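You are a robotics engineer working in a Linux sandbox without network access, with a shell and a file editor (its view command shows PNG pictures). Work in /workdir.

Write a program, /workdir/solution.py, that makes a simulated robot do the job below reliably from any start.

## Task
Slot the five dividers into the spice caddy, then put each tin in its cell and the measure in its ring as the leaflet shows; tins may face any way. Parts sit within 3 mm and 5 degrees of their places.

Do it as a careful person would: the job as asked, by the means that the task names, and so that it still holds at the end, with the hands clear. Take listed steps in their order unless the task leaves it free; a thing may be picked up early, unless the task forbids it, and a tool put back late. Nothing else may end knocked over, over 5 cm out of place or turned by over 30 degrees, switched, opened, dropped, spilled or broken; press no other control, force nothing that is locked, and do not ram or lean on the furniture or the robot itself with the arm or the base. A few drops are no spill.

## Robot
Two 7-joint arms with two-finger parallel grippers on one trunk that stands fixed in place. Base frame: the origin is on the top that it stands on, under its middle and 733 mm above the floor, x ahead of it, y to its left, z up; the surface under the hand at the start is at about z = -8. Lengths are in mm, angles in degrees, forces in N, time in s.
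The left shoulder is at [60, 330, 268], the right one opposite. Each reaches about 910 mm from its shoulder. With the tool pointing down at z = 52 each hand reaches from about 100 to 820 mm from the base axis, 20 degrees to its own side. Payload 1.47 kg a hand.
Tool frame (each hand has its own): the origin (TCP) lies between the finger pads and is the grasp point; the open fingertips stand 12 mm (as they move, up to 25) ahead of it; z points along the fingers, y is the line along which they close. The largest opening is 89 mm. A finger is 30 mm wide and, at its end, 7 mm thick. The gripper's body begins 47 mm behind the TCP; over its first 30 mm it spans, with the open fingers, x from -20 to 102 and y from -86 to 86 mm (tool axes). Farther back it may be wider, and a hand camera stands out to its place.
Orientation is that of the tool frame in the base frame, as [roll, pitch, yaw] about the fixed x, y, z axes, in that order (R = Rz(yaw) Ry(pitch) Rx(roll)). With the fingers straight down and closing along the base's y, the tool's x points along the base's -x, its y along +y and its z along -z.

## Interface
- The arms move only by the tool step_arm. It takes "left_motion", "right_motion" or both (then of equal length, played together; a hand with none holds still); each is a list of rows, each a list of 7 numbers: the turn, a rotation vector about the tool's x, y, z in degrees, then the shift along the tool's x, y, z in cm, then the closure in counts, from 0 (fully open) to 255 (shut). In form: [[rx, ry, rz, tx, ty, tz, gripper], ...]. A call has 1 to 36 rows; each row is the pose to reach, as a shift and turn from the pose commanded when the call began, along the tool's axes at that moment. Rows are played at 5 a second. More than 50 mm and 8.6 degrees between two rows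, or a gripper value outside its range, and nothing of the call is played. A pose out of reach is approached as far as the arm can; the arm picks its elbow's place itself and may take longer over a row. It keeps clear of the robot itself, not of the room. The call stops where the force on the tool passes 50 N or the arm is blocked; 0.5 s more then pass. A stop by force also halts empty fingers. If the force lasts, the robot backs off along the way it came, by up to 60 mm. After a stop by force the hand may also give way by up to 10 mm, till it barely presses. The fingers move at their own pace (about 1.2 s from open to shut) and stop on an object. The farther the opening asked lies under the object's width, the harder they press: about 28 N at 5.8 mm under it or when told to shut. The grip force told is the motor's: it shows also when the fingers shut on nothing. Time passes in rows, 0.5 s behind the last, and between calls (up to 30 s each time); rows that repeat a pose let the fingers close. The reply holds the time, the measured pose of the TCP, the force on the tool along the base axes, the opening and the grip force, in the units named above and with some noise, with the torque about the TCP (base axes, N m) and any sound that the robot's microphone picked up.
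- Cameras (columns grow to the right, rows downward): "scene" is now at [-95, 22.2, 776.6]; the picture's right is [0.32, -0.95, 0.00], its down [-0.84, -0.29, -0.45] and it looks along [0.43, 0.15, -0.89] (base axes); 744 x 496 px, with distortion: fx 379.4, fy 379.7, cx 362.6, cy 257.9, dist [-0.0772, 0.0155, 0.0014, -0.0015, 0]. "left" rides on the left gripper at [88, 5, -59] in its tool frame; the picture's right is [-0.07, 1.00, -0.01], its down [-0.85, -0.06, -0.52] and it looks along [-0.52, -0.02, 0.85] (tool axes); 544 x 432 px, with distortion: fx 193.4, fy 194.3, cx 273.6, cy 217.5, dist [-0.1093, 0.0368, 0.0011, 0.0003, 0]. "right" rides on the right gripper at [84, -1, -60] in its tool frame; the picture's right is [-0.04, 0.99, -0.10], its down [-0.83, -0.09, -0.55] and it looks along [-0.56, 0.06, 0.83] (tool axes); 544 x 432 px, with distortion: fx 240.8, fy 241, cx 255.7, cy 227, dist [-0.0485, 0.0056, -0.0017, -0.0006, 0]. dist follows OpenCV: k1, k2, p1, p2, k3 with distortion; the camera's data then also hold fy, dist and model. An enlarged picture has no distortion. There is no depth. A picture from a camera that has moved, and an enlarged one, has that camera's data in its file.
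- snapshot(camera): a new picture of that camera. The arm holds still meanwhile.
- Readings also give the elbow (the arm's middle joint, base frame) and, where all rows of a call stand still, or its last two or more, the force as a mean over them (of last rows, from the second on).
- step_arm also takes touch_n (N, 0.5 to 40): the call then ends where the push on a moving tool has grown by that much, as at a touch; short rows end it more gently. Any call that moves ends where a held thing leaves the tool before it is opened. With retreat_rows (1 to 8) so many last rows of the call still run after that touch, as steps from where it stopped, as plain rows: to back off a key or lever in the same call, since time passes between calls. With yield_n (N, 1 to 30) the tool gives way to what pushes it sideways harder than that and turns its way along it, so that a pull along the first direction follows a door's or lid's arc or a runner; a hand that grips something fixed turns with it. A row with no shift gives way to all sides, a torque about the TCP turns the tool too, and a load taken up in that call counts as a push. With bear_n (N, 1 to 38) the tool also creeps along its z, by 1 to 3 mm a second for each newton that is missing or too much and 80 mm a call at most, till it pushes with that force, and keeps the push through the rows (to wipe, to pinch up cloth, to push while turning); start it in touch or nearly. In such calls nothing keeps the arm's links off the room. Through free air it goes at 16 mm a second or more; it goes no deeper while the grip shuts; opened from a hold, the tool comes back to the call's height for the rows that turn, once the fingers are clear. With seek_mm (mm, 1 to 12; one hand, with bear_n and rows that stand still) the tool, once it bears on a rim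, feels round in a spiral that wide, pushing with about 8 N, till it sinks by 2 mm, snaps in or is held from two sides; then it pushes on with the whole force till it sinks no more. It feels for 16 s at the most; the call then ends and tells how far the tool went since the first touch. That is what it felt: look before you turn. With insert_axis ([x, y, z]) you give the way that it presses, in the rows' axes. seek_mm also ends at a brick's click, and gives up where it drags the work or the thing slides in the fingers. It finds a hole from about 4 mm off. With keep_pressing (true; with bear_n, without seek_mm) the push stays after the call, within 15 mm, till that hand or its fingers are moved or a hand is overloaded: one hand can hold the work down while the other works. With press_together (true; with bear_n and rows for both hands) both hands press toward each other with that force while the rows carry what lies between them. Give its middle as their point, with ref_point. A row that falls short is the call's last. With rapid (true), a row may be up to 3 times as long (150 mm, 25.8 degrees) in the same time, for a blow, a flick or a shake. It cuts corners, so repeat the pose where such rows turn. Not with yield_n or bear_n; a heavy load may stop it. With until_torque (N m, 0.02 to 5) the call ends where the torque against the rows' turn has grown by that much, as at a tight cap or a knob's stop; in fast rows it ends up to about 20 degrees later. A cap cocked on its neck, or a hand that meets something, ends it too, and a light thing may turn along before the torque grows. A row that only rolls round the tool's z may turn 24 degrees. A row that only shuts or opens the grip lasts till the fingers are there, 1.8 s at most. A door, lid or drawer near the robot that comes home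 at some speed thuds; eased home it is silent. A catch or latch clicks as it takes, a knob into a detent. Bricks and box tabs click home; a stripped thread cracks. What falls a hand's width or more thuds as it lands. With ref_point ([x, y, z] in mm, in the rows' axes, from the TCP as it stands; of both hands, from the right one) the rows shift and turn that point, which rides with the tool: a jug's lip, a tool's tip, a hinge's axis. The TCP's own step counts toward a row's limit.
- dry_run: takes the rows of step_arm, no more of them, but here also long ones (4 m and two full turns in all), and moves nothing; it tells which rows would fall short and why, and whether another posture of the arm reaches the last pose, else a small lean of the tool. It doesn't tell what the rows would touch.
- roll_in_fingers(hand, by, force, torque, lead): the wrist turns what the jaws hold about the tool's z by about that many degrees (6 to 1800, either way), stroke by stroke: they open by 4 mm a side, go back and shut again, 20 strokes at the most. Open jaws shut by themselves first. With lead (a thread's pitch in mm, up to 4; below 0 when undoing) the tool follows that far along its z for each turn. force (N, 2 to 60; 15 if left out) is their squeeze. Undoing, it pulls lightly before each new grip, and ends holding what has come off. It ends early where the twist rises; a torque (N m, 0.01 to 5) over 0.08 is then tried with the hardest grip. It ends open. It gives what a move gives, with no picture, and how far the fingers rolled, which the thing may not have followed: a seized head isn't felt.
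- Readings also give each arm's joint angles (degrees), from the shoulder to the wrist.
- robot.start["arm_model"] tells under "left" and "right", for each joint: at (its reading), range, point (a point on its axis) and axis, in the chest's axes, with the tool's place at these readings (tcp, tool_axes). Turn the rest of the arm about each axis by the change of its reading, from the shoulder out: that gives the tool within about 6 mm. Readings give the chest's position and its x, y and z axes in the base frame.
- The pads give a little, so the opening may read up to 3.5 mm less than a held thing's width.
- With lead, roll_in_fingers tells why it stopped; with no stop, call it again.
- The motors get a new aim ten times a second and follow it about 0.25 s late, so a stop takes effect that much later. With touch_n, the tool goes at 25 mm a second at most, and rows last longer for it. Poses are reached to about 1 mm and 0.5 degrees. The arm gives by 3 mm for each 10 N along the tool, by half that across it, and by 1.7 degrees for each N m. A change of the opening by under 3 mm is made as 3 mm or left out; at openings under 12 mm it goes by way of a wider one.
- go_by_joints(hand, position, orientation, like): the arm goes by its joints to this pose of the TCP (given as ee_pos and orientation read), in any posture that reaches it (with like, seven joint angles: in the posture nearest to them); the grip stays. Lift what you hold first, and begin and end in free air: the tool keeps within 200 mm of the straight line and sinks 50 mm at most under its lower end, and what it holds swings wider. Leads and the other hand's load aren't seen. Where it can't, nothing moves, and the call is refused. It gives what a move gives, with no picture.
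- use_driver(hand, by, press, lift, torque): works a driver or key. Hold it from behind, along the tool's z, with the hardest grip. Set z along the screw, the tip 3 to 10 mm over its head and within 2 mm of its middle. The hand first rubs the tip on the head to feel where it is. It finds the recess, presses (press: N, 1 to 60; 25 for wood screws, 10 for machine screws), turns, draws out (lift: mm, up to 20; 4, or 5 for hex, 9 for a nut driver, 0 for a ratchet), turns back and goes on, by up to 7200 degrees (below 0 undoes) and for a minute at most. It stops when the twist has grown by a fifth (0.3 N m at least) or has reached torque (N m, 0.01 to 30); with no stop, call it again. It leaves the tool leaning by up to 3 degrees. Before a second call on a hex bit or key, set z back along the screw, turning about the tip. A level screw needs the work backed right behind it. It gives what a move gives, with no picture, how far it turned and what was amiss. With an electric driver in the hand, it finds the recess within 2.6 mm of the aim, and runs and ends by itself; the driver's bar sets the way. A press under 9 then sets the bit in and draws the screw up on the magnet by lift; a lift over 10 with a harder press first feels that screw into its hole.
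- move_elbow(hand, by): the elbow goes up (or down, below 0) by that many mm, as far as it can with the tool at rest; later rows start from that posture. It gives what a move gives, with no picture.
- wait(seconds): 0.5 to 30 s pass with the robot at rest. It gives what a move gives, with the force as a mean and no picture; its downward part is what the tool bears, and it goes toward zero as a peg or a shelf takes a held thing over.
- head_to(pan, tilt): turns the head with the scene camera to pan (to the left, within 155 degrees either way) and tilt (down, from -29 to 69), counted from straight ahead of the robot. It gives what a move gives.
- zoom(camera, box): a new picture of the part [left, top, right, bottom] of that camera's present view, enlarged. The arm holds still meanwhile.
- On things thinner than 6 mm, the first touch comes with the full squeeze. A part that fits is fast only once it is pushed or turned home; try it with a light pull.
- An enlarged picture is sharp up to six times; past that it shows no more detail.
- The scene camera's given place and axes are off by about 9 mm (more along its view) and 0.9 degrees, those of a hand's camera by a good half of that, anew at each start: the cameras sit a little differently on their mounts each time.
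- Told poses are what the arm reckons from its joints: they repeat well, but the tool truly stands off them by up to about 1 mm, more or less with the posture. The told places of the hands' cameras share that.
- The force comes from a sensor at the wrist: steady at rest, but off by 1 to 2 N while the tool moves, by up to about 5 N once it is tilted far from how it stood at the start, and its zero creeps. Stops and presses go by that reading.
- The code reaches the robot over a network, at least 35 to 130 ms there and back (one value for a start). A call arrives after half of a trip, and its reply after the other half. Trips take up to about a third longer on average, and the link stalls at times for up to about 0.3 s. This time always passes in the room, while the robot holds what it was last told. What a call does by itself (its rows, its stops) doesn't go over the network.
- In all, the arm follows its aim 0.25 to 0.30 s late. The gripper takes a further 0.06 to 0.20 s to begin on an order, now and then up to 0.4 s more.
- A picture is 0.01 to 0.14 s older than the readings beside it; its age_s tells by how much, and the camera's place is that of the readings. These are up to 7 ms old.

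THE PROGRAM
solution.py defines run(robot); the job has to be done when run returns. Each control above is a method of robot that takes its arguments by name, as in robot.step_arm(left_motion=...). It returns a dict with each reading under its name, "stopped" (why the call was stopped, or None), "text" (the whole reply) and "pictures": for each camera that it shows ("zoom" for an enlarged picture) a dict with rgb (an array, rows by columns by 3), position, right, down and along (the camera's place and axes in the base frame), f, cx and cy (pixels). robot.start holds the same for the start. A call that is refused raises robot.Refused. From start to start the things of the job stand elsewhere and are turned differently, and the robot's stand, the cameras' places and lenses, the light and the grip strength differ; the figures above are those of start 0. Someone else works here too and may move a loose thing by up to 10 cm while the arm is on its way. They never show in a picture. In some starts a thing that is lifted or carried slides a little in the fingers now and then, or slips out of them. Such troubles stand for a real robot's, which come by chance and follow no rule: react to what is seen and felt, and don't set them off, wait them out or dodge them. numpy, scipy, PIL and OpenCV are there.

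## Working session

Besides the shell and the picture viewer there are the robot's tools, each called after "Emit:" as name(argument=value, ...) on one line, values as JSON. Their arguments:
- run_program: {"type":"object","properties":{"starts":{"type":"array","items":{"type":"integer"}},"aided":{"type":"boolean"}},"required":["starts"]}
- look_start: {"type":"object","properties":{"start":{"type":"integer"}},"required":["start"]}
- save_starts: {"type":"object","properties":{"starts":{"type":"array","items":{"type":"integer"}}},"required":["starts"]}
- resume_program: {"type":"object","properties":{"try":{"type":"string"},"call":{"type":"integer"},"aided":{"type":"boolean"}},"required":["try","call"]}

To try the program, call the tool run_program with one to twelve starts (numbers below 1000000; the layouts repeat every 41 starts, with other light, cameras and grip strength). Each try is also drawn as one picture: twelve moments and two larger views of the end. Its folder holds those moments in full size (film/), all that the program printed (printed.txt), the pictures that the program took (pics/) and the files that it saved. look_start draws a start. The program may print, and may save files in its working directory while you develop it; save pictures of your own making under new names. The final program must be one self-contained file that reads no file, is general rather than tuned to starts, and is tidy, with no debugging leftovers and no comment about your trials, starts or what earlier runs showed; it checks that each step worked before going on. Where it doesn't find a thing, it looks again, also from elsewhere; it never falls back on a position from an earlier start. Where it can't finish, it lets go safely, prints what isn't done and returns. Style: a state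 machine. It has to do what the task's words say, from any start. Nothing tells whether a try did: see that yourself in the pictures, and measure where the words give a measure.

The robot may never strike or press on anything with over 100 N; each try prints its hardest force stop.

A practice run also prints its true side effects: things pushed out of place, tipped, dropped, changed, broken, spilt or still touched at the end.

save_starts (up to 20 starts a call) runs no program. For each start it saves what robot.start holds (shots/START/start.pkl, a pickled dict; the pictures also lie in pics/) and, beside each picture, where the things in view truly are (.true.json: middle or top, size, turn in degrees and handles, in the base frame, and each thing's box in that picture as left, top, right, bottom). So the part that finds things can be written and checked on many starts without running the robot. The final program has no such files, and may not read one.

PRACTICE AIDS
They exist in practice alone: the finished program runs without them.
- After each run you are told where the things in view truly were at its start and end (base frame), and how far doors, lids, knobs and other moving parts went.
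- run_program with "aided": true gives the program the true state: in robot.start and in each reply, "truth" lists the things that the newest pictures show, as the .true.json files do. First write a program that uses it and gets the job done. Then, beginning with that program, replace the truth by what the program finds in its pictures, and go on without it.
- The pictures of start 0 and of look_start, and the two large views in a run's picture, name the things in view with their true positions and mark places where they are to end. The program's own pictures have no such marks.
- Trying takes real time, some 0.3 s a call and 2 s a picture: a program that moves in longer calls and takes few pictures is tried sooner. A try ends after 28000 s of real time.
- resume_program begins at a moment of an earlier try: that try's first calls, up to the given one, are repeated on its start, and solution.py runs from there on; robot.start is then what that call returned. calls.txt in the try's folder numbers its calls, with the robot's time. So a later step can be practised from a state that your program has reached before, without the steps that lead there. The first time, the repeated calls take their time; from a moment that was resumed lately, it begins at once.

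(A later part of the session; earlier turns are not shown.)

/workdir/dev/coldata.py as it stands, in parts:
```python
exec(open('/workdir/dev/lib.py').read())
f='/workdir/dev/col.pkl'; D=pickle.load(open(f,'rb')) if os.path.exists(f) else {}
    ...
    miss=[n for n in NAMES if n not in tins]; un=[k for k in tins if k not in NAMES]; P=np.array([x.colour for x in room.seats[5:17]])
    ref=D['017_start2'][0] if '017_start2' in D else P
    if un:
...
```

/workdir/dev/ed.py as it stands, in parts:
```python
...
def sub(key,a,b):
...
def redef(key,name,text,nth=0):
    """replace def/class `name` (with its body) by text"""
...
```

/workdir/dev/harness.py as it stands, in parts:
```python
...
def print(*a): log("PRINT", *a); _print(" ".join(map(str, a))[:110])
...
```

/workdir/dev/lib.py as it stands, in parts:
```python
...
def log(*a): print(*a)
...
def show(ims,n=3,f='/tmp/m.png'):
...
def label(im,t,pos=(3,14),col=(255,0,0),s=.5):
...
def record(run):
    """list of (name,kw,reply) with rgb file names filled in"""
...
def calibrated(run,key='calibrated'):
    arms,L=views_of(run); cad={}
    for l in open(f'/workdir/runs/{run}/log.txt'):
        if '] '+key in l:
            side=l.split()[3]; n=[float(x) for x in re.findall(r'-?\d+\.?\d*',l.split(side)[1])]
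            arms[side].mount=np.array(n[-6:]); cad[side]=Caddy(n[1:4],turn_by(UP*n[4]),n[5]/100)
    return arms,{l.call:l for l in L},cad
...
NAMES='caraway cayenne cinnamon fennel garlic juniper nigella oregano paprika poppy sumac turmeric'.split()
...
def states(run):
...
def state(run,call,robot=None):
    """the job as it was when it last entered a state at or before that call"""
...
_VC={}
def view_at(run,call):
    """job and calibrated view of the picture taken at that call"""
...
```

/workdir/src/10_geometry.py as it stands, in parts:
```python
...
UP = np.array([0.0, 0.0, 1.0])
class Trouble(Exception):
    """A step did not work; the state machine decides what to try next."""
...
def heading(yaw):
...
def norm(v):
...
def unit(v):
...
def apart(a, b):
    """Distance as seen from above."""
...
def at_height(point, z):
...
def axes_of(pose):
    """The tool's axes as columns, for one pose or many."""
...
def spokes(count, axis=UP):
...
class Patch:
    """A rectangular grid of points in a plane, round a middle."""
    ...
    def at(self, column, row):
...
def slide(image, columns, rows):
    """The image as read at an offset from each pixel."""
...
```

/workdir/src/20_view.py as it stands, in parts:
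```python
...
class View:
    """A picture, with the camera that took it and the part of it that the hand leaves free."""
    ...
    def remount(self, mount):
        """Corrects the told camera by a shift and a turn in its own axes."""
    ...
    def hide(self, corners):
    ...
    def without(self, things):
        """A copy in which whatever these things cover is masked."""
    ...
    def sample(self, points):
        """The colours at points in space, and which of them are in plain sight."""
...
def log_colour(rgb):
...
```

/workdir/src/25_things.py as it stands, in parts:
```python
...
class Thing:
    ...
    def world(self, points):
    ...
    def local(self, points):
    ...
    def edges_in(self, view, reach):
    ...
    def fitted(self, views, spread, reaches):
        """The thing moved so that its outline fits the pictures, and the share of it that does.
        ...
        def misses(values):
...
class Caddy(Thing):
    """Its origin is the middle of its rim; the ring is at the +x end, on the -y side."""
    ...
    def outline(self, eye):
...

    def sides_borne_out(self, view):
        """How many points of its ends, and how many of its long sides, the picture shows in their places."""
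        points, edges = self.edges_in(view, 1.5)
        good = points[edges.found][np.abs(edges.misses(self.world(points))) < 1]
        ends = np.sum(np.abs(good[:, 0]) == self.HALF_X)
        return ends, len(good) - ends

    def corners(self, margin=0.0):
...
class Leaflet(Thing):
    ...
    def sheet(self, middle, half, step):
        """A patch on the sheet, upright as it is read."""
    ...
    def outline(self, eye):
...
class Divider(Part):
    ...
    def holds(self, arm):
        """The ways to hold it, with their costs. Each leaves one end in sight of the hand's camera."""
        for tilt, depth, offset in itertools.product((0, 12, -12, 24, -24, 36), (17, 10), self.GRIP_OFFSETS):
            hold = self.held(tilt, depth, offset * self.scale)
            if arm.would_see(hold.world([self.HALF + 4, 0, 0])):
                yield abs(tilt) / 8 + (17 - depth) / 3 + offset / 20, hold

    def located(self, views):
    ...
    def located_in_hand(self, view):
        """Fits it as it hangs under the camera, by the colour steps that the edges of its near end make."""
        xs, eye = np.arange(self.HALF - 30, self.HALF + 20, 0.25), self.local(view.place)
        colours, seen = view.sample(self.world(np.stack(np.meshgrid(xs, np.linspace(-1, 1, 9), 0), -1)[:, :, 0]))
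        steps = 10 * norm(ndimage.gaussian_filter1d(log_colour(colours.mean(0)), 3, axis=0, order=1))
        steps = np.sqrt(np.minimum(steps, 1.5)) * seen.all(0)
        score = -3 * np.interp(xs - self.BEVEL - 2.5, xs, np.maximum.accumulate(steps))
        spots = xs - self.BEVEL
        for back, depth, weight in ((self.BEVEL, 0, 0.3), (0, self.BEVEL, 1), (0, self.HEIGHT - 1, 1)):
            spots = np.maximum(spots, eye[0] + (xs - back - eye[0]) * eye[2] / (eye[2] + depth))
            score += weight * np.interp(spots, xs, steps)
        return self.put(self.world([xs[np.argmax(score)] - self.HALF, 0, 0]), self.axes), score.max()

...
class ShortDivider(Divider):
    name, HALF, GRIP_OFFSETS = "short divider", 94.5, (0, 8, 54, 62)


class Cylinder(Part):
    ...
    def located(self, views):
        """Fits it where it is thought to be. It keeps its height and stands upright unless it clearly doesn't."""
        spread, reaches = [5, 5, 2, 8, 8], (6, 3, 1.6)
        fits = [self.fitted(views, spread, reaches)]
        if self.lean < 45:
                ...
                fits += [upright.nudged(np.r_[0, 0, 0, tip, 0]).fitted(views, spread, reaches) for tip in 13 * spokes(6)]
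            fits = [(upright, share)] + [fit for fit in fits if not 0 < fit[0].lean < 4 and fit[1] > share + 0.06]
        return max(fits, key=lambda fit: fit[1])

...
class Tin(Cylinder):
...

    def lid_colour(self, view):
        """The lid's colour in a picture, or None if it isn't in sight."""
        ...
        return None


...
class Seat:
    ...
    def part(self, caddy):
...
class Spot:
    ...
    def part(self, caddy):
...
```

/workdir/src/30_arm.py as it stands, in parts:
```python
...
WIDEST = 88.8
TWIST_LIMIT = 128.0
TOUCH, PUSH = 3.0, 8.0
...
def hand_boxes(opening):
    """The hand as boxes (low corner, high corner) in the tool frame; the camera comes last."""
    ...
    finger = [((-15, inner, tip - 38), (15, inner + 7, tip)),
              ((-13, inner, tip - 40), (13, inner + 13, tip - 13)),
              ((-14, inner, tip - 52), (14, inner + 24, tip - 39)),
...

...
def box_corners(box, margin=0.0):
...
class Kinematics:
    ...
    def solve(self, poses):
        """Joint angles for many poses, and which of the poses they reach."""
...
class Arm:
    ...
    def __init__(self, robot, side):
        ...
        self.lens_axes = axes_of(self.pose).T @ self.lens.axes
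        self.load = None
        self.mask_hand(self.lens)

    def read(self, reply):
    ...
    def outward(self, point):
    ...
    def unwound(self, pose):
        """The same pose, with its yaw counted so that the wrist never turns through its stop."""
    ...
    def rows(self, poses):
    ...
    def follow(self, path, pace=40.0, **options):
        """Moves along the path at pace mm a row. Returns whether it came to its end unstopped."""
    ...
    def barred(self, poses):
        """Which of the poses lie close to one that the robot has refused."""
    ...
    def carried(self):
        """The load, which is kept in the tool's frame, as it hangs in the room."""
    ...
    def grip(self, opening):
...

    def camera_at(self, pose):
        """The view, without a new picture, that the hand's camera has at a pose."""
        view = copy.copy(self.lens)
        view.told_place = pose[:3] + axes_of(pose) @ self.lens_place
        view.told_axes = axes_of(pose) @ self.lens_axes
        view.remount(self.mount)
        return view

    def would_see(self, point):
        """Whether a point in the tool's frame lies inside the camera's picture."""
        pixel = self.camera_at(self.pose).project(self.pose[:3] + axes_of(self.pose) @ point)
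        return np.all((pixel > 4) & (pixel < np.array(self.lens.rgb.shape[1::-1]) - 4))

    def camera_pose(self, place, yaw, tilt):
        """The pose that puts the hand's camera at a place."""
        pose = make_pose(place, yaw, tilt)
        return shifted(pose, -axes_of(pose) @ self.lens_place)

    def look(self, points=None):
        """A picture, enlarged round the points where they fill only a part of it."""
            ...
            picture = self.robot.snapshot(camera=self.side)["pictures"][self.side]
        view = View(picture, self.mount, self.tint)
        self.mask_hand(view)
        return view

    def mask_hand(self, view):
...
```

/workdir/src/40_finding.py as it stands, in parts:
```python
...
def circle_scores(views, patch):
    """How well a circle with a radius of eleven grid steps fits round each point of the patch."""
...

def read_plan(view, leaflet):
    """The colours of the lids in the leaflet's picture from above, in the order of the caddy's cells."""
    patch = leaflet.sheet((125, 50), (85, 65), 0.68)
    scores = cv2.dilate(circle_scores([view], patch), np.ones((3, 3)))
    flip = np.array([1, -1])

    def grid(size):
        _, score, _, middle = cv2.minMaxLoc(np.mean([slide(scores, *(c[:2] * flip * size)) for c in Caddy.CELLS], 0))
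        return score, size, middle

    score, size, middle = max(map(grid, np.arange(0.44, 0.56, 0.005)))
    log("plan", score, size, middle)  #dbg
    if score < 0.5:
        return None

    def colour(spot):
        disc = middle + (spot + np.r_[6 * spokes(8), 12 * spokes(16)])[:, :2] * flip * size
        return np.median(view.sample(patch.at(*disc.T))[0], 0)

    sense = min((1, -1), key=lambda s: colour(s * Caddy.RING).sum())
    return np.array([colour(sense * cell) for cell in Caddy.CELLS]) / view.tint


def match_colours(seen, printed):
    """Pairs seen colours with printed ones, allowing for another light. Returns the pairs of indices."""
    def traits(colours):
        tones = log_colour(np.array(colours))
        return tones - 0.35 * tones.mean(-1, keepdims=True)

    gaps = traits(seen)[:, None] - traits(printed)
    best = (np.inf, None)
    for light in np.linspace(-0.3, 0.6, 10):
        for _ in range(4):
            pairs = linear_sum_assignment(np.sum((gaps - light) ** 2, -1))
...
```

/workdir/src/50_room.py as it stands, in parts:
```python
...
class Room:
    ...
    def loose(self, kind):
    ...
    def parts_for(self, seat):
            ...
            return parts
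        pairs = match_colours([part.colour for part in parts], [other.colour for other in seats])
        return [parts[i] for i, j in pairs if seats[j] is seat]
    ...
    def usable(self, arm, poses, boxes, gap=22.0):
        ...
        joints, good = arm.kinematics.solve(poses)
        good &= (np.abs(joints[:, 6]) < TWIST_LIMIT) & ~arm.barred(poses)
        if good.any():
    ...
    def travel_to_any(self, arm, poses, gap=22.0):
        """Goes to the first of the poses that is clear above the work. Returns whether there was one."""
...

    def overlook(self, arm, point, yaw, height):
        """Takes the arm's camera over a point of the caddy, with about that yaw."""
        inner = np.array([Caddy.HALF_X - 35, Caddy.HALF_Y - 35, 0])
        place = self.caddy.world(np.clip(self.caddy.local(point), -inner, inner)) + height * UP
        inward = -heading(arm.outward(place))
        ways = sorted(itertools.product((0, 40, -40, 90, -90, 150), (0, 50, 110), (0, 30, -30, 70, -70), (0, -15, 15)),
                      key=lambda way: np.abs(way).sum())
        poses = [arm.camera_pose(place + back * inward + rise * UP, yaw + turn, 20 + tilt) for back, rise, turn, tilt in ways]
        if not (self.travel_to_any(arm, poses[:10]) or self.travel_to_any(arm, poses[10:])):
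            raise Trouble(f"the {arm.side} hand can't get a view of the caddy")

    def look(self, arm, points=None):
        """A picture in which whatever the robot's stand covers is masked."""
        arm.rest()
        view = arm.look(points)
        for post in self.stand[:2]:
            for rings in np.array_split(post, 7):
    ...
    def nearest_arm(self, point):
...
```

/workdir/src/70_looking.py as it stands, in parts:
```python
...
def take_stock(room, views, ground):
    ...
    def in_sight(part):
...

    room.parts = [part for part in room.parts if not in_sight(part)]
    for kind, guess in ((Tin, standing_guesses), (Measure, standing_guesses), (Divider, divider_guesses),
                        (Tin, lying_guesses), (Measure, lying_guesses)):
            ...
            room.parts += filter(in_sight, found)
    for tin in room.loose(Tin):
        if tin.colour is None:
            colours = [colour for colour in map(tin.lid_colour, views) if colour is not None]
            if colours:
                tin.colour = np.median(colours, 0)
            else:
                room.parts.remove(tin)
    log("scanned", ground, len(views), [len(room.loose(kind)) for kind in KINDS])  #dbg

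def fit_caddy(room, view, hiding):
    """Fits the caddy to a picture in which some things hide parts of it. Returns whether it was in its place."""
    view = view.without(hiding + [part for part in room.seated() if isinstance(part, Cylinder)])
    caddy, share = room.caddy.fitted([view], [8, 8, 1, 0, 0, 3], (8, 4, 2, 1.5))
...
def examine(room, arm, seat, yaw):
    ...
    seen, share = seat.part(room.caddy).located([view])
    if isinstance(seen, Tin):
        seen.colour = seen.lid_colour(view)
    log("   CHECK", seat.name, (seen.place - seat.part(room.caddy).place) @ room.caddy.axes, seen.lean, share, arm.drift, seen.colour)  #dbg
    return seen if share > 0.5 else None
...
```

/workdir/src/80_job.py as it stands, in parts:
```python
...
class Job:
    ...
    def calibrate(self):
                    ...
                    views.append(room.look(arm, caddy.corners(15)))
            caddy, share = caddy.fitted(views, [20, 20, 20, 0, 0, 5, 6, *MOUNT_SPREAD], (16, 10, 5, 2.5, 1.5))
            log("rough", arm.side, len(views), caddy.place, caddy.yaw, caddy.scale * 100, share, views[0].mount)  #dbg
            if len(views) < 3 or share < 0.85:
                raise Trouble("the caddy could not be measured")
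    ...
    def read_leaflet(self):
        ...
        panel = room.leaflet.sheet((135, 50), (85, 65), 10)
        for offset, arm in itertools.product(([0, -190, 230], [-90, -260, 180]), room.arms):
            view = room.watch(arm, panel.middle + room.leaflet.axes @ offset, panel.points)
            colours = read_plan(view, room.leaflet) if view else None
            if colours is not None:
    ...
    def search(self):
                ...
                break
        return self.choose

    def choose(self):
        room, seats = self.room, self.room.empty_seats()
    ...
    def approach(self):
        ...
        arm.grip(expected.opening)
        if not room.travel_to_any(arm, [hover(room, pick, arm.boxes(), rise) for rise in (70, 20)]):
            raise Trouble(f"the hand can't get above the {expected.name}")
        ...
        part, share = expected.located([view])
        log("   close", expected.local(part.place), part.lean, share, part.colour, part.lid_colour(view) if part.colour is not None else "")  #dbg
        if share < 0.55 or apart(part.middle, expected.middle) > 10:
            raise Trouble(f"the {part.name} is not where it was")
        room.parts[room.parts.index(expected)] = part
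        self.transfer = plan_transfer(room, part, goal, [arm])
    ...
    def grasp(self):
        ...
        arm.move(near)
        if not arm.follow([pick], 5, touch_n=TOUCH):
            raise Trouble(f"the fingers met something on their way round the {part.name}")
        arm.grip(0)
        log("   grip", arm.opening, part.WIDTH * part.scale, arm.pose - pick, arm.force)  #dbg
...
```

View /tmp/m.png

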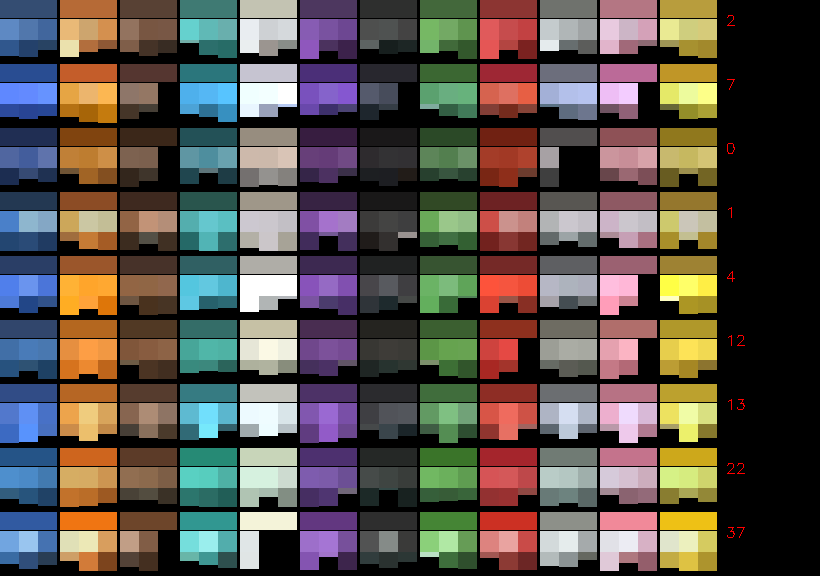

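```bash
cd /workdir && cat > /tmp/a.py <<'E'
exec(open('/workdir/dev/lib.py').read())
D={}
for run in ['017_start2','017_start7']+['019_start%d'%s for s in (0,1,4,8,13,22,29)]:
    S=states(run); R=[x for x in record(run) if isinstance(x[2],dict)]; _VC.clear(); C={}
    l=[l for l in open(f'runs/{run}/log.txt') if '] plan' in l][-1]; job,arm,v=view_at(run,int(l[1:].split()[0])); c,seen=v.sample(job.room.leaflet.sheet((125,50),(85,65),2).points); paper=np.percentile(c[seen],85,0)/v.tint
    for n,name,_ in S:
        if name=='grasp':
            job=state(run,n); p=job.transfer.part
            if not isinstance(p,Tin): continue
            v=view_at(run,n)[2]; tr=R[n][2]['truth']; tr=tr['things'] if isinstance(tr,dict) else tr; t=[t for t in tr if apart(t['centre'],p.middle)<8]
            nm=t[0]['name'].split()[0] if t else NAMES[job.room.seats.index(job.seat)-5] if run[9:] not in('8','29') else None
            if nm in NAMES:
                P=Patch(p.place,19,.4).points; C[nm]=v.sample(P)[0][apart(P,p.place)<18.5*p.scale]/v.tint
    D[run]=(np.array([x.colour for x in job.room.seats[5:17]]),paper,C) if run[9:] not in('8','29') else (*D['017_start2'][:2],C)
pickle.dump(D,open('/tmp/col2.pkl','wb'))
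E
python3 /tmp/a.py; cat > /tmp/b.py <<'E'
exec(open('/workdir/dev/lib.py').read())
D=pickle.load(open('/tmp/col2.pkl','rb')); rows=[]
def alb(c): return np.median(c,0)/np.percentile(c.max(1),97)*230
def tr(c):
    t=log_colour(c); l=t.mean(-1,keepdims=True); ch=t-l
    return np.c_[ch/np.sqrt(norm(ch)[:,None]+.15),.6*np.log(c.max(-1)+25)]
for run,(P,paper,C) in D.items():
    im=np.zeros((64,12*60+100,3)); Q=np.minimum(P/paper*255,230); I=[NAMES.index(k) for k in C]; A=np.array([alb(c) for c in C.values()])
    for i in range(12): im[:20,i*60:i*60+57]=Q[i]
    for i,a,c in zip(I,A,C.values()): im[20:40,i*60:i*60+57]=a; im[40:60,i*60:i*60+57]=np.median(c,0)
    d=norm(tr(A)[:,None]-tr(Q)); own=d[np.arange(len(I)),I].copy(); d2=d[:,I]**2; g=np.diag(d2); B=tr(Q)[I]; m=(d2+d2.T-g[:,None]-g)/(2*norm(B[:,None]-B)**2+1e-9)+9*np.eye(len(I)); d[np.arange(len(I)),I]=9
    i,j=np.unravel_index(np.argmin(m),m.shape)
    print(run,round(m.min(),2),NAMES[I[i]],NAMES[I[j]],[(NAMES[i][:3],NAMES[j][:3],round(float(a),2),round(float(b),2)) for i,j,a,b in zip(I,d.argmin(1),own,d.min(1)) if a>.7*b])
    rows.append(label(im,run[9:],(725,25)))
show(rows,1)
E
python3 /tmp/b.py
```

```text
017_start2 0.64 garlic poppy []
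017_start7 0.46 cayenne turmeric [('cay', 'tur', 0.24, 0.11), ('fen', 'car', 0.25, 0.16), ('gar', 'pop', 0.28, 0.33), ('ore', 'pop', 0.33, 0.46), ('pap', 'cay', 0.33, 0.35)]
019_start0 0.76 cayenne turmeric []
019_start1 0.47 garlic poppy [('fen', 'car', 0.28, 0.4), ('cin', 'cay', 0.26, 0.27), ('cay', 'tur', 0.18, 0.21), ('jun', 'sum', 0.35, 0.49), ('pop', 'gar', 0.16, 0.13)]
019_start4 0.84 cayenne turmeric [('cay', 'tur', 0.29, 0.29)]
019_start8 0.53 cayenne cinnamon [('cay', 'tur', 0.32, 0.19), ('pap', 'cay', 0.27, 0.25)]
019_start13 0.65 cayenne cinnamon [('cay', 'tur', 0.23, 0.26)]
019_start22 0.25 garlic poppy [('cay', 'tur', 0.3, 0.42), ('nig', 'pop', 0.25, 0.33), ('pap', 'sum', 0.32, 0.28), ('pop', 'gar', 0.27, 0.18)]
019_start29 0.83 cayenne cinnamon [('cay', 'tur', 0.15, 0.14)]
```

View /tmp/m.png

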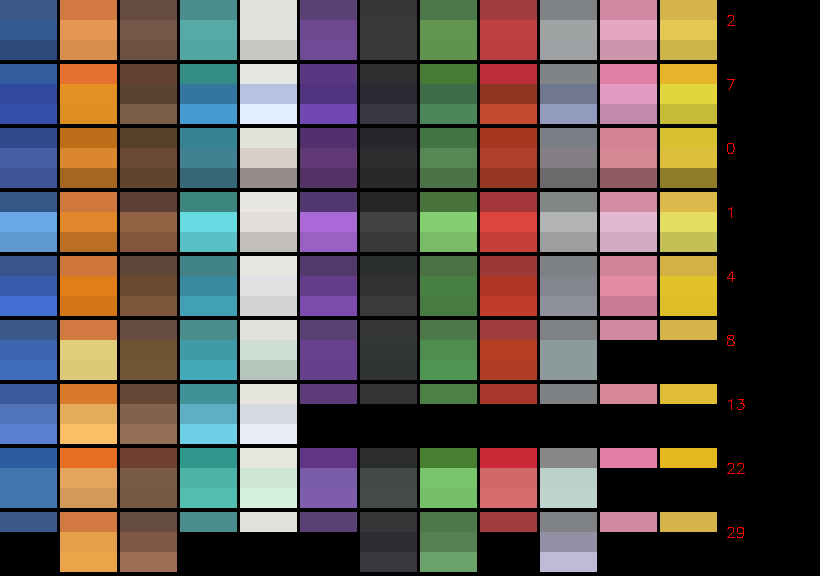

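```bash
cd /workdir && cat > /tmp/e.py <<'E'
exec(open('/workdir/dev/ed.py').read())
# preview
sub('30','''        self.load = None
        self.mask_hand(self.lens)
''','''        self.load = None
''')
redef('30','camera_at','''
    def camera_at(self, pose):
        """The view, without a new picture, that the hand's camera has at a pose."""
        view = copy.copy(self.lens)
        view.told_place = pose[:3] + axes_of(pose) @ self.lens_place
        view.told_axes = axes_of(pose) @ self.lens_axes
        view.remount(self.mount)
        return view

    def previews(self, poses):
        """Such views for many poses, with the fingers and their load masked."""
        free = self.without_hand(self.camera_at(self.pose)).without([self.carried()] if self.load else []).free
        for pose in poses:
            view = self.camera_at(pose)
            view.free = free
            yield view
''')
redef('30','mask_hand','''
    def without_hand(self, view):
        view, margin = view.without([]), 2.0 if self.mount.any() else 6.0
        for box in hand_boxes(self.opening)[:-2]:
            view.hide(self.pose[:3] + np.maximum(box_corners(box, margin), [-99, -99, -85]) @ axes_of(self.pose).T)
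        return view
''')
sub('30','''        view = View(picture, self.mount, self.tint)
        self.mask_hand(view)
        return view
''','''        return self.without_hand(View(picture, self.mount, self.tint))
''')
sub('30','(13, inner + 13, tip - 13))','(13, inner + 13, tip - 8))')
redef('50','watch','''
    def watch(self, arm, place, points, concern=1.0):
        """A picture of the points from about that place, or None if the camera can't be got there.

        concern tells how much it matters that none of them is hidden.
        """
        inward = -heading(arm.outward(place))
        ways = np.array(list(itertools.product((0, 90, -90), (0, 90), range(-120, 121, 30), (5, 25, 45))))
        poses = np.array([arm.camera_pose(place + back * inward + rise * UP, arm.outward(place) + twist, tilt)
                          for back, rise, twist, tilt in ways])
        hidden = np.array([1 - view.sample(points)[1].mean() for view in arm.previews(poses)])
        turns = np.abs(arm.unwound(poses) - arm.aim)[:, 3:].sum(1)
        costs = concern * hidden + np.abs(ways) @ [1 / 300, 1 / 300, 1 / 1000, 0] + turns / 1000
        return self.look(arm, points) if self.travel_to_any(arm, poses[np.argsort(costs)]) else None
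''')
redef('50','overlook','''
    def overlook(self, arm, point, yaw, height):
        """Takes the arm's camera over a point of the caddy, with about that yaw, so that it sees enough of the rim."""
        inner = np.array([Caddy.HALF_X - 35, Caddy.HALF_Y - 35, 0])
        place = self.caddy.world(np.clip(self.caddy.local(point), -inner, inner)) + height * UP
        inward, hiding = -heading(arm.outward(place)), self.seated(Cylinder)
        ways = np.array(list(itertools.product((0, 40, -40, 90, -90, 150), (0, 50, 110),
                                               (0, 30, -30, 70, -70), (0, -15, 15))))
        poses = np.array([arm.camera_pose(place + back * inward + rise * UP, yaw + turn, 20 + tilt)
                          for back, rise, turn, tilt in ways])
        costs = np.abs(ways).sum(1) + 1000 * ~arm.kinematics.solve(poses)[1]
        best = np.argsort(costs)[:60]
        sights = np.array([min(self.caddy.sides_in_sight(view.without(hiding))) for view in arm.previews(poses[best])])
        if not self.travel_to_any(arm, poses[best][np.argsort(costs[best] + 15 * np.maximum(16 - sights, 0))]):
            raise Trouble(f"the {arm.side} hand can't get a view of the caddy")
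''')
redef('50','seated','''
    def seated(self, kind=Part):
        return [seat.part(self.caddy) for seat in self.seats if seat.filled and issubclass(seat.kind, kind)]
''')
sub('70','[part for part in room.seated() if isinstance(part, Cylinder)]','room.seated(Cylinder)')
redef('25','sides_borne_out','''
    def count_by_side(self, points):
        """How many of these points of its outline lie on its ends, and how many on its long sides."""
        ends = np.sum(np.abs(points[:, 0]) == self.HALF_X)
        return ends, len(points) - ends

    def sides_in_sight(self, view):
        points, normals, _, shown = map(np.concatenate, zip(*self.outline(self.local(view.place))))
        free = view.sample(self.world([points + 2 * normals, points - 2 * normals]))[1].all(0)
        return self.count_by_side(points[shown & free])

    def sides_borne_out(self, view):
        points, edges = self.edges_in(view, 1.5)
        return self.count_by_side(points[edges.found][np.abs(edges.misses(self.world(points))) < 1])
''')
sub('50','good &= (np.abs(joints[:, 6]) < TWIST_LIMIT) & ~arm.barred(poses)','good &= (np.abs(joints[:, 6]) < TWIST_LIMIT) & (np.abs(joints[:, 0]) < SWING_LIMIT) & ~arm.barred(poses)')
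sub('30','TWIST_LIMIT = 128.0','TWIST_LIMIT, SWING_LIMIT = 128.0, 115.0')
# dividers
sub('25','(17, 10), self.GRIP_OFFSETS','(17, 7), self.GRIP_OFFSETS')
sub('25','yield abs(tilt) / 8 + (17 - depth) / 3 + offset / 20, hold','yield max(tilt / 8, -tilt / 6) + (17 - depth) / 3 + abs(offset) / 20, hold')
sub('25','94.5, (0, 8, 54, 62)','94.5, (0, 8, 54, 62, -54)')
sub('25','''        colours, seen = view.sample(self.world(np.stack(np.meshgrid(xs, np.linspace(-1, 1, 9), 0), -1)[:, :, 0]))
''','''        colours, _ = view.sample(self.world(np.stack(np.meshgrid(xs, np.linspace(-1, 1, 9), 0), -1)[:, :, 0]))
''')
sub('25','np.sqrt(np.minimum(steps, 1.5)) * seen.all(0)','np.sqrt(np.minimum(steps, 1.5))')
sub('80','''        if not arm.follow([pick], 5, touch_n=TOUCH):
''','''        arm.follow([pick], 5, touch_n=TOUCH)
        if norm(arm.pose - pick) > 2.5:
''')
sub('80','for rise in (70, 20)]):','for rise in (70, 20)], 5):')
# calibration
sub('80','''            caddy, share = caddy.fitted(views, [20, 20, 20, 0, 0, 5, 6, *MOUNT''','''            for side in (110, -110):
                views.append(room.watch(arm, caddy.place + 330 * UP + 230 * heading(outward + side), caddy.corners(15)))
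            views = list(filter(None, views))
            caddy, share = caddy.fitted(views, [20, 20, 20, 0, 0, 5, 6, *MOUNT''')
sub('80','if len(views) < 3 or','if len(views) < 4 or')
# leaflet
sub('80','''        for offset, arm in itertools.product(([0, -190, 230], [-90, -260, 180]), room.arms):
            view = room.watch(arm, panel.middle + room.leaflet.axes @ offset, panel.points)
''','''        for offset, arm in itertools.product(([0, -190, 230], [-90, -260, 180], [60, -220, 330]), room.arms):
            arm.grip(WIDEST)
            view = room.watch(arm, panel.middle + room.leaflet.axes @ offset, panel.points, 4)
''')
redef('40','read_plan','''
def read_plan(view, leaflet):
    """The colours of the lids in the leaflet's picture from above, in the order of the caddy's cells.

    Returns None unless each of them is seen.
    """
    patch = leaflet.sheet((125, 50), (85, 65), 0.68)
    scores = cv2.dilate(circle_scores([view], patch), np.ones((3, 3)))
    flip = np.array([1, -1])

    def grid(size):
        each = [slide(scores, *(cell[:2] * flip * size)) for cell in Caddy.CELLS]
        _, score, _, middle = cv2.minMaxLoc((np.mean(each, 0) + np.min(each, 0)) / 2)
        return score, size, middle

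    score, size, middle = max(map(grid, np.arange(0.44, 0.56, 0.005)))
    log("plan", score, size, middle)  #dbg
    if score < 0.62:
        return None

    def colour(spot):
        disc = middle + (spot + np.r_[6 * spokes(8), 12 * spokes(16)])[:, :2] * flip * size
        return np.median(view.sample(patch.at(*disc.T))[0], 0)

    colours, seen = view.sample(patch.points)
    paper = np.percentile(colours[seen], 85, 0)
    sense = min((1, -1), key=lambda s: colour(s * Caddy.RING).sum())
    return np.array([colour(sense * cell) for cell in Caddy.CELLS]) * 255 / paper
''')
redef('25','lid_colour','''
    def lid(self):
        grid = Patch(np.zeros(3), 18, 0.5).points
        return self.world(grid[norm(grid) < 18])

    def lid_colour(self, view):
        """The lid's colour in a picture, or None if it isn't in sight.

        Its lightness is judged by its lettering, which is white on dark lids and dark on light ones.
        """
        colours, seen = view.sample(self.lid())
        if seen.mean() < 0.8 or unit(self.local(view.place))[2] < 0.3:
            return None
        colours = colours[seen] / view.tint
        low, middle, high = np.percentile(colours.mean(1), [3, 50, 97])
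        white = np.percentile(colours.max(1), 97) * (1 + 0.25 * (high - middle) / (high - low + 1))
        return np.median(colours, 0) * 240 / white
''')
redef('40','match_colours','''
def match_colours(seen, printed):
    """Pairs seen colours with printed ones. Returns the pairs of indices."""
    def traits(colours):
        tones = log_colour(np.array(colours))
        hues = tones - tones.mean(1, keepdims=True)
        return np.c_[hues / np.sqrt(norm(hues)[:, None] + 0.15), 0.6 * tones.max(1)]

    return list(zip(*linear_sum_assignment(norm(traits(seen)[:, None] - traits(printed)) ** 2)))
''')
sub('70','''    room.parts = [part for part in room.parts if not in_sight(part)]
''','''    def still_there(part):
        seen, share = part.located(views)
        return share > 0.55 and apart(seen.middle, part.middle) < 4

    room.parts = [part for part in room.parts if not in_sight(part) or still_there(part)]
''')
sub('70','''    for tin in room.loose(Tin):
        if tin.colour is None:
            colours = [colour for colour in map(tin.lid_colour, views) if colour is not None]
            if colours:
                tin.colour = np.median(colours, 0)
            else:
                room.parts.remove(tin)
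''','')
sub('70','''    if isinstance(seen, Tin):
        seen.colour = seen.lid_colour(view)
''','''    seen.colour = seat.colour
''')
sub('70',', arm.drift, seen.colour)',', arm.drift)')
sub('80',', share, part.colour, part.lid_colour(view) if part.colour is not None else "")',', share)')
sub('80','''                break
        return self.choose
''','''                break
        return self.identify

    def identify(self):
        """Takes a close look at the lid of each tin that has not had one."""
        room = self.room
        tins = [tin for tin in room.loose(Tin) if tin.colour is None]
        arm = room.nearest_arm(np.mean([tin.place for tin in tins] or [room.caddy.place], 0))
        while tins:
            tin = min(tins, key=lambda other: apart(other.place, arm.pose))
            tins.remove(tin)
            for rise, other in itertools.product((125, 220), sorted(room.arms, key=lambda other: other is not arm)):
                other.grip(WIDEST)
                place = at_height(tin.place + rise * tin.axes[:, 2], room.table + Tin.HEIGHT + rise)
                view = room.watch(other, place, tin.lid(), 4)
                tin.colour = tin.lid_colour(view) if view else None
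                log("   lid", tin.middle, tin.colour)  #dbg
                if tin.colour is not None:
                    break
            else:
                room.parts.remove(tin)
        return self.choose
''')
sub('80','''        if share < 0.55 or apart(part.middle, expected.middle) > 10:
''','''        if share < 0.55 or apart(part.middle, expected.middle) > 10:
            room.parts.remove(expected)
''')
E
python3 /tmp/e.py && python3 dev/build.py && cat > /tmp/a.py <<'E'
exec(open('/workdir/dev/lib.py').read())
for run in ['019_start%d'%s for s in (0,1,4,8,12,13,22,29,37)]+['017_start2','017_start7']:
    for l in [l for l in open(f'runs/{run}/log.txt') if '] plan' in l]:
        job,arm,v=view_at(run,int(l[1:].split()[0])); read_plan(v,job.room.leaflet)
    _VC.clear()
for run,c in (('019_start4',613),('019_start22',526)):
    job,arm,v=view_at(run,c); room=job.room
    def get_to(arm,p): print(p,room.caddy.sides_in_sight(next(arm.previews([p])).without(room.seated(Cylinder)))); return True
    room.get_to=get_to; get_to(arm,arm.pose); t=time.time(); room.overlook(arm,job.transfer.place[:3],job.transfer.place[3],200); print(time.time()-t)
E
python3 /tmp/a.py
```

```text
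2004 lines
plan 0.8499259948730469 0.5 (133, 99)
plan 0.8400230407714844 0.5 (129, 113)
plan 0.8353511095046997 0.5 (126, 85)
plan 0.29784050583839417 0.47500000000000003 (70, 108)
plan 0.815624475479126 0.5150000000000001 (134, 97)
plan 0.8452943563461304 0.5 (126, 107)
plan 0.8451468348503113 0.52 (128, 107)
plan 0.1837606132030487 0.445 (189, 123)
plan 0.2623157203197479 0.445 (188, 95)
plan 0.8542717695236206 0.5 (135, 79)
plan 0.14640071988105774 0.44 (188, 153)
plan 0.8292090892791748 0.5 (130, 96)
plan 0.19427330791950226 0.455 (186, 76)
plan 0.8523939847946167 0.5 (129, 75)
[410.8 -55.3 -21.4 -60.6  19.9   0.2] (np.int64(6), np.int64(33))
[401.68 -38.95  -3.94 -60.61   5.     0.  ] (np.int64(31), np.int64(20))
0.6077225208282471
[229.9 172.6 161.8  83.2   4.8   0. ] (np.int64(4), np.int64(33))
[178.03 148.78 161.89  53.24   5.     0.  ] (np.int64(19), np.int64(38))
0.5220530033111572
```

```bash
cd /workdir && ls && wc -l src/*.py solution.py && ls tries 2>/dev/null | tail -20
```

```text
dev
pics
runs
shots
solution.py
src
start0
   135 src/10_geometry.py
   118 src/20_view.py
   376 src/25_things.py
   354 src/30_arm.py
   219 src/40_finding.py
   194 src/50_room.py
    74 src/60_planning.py
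   114 src/70_looking.py
   361 src/80_job.py
  2004 solution.py
  3949 total
```

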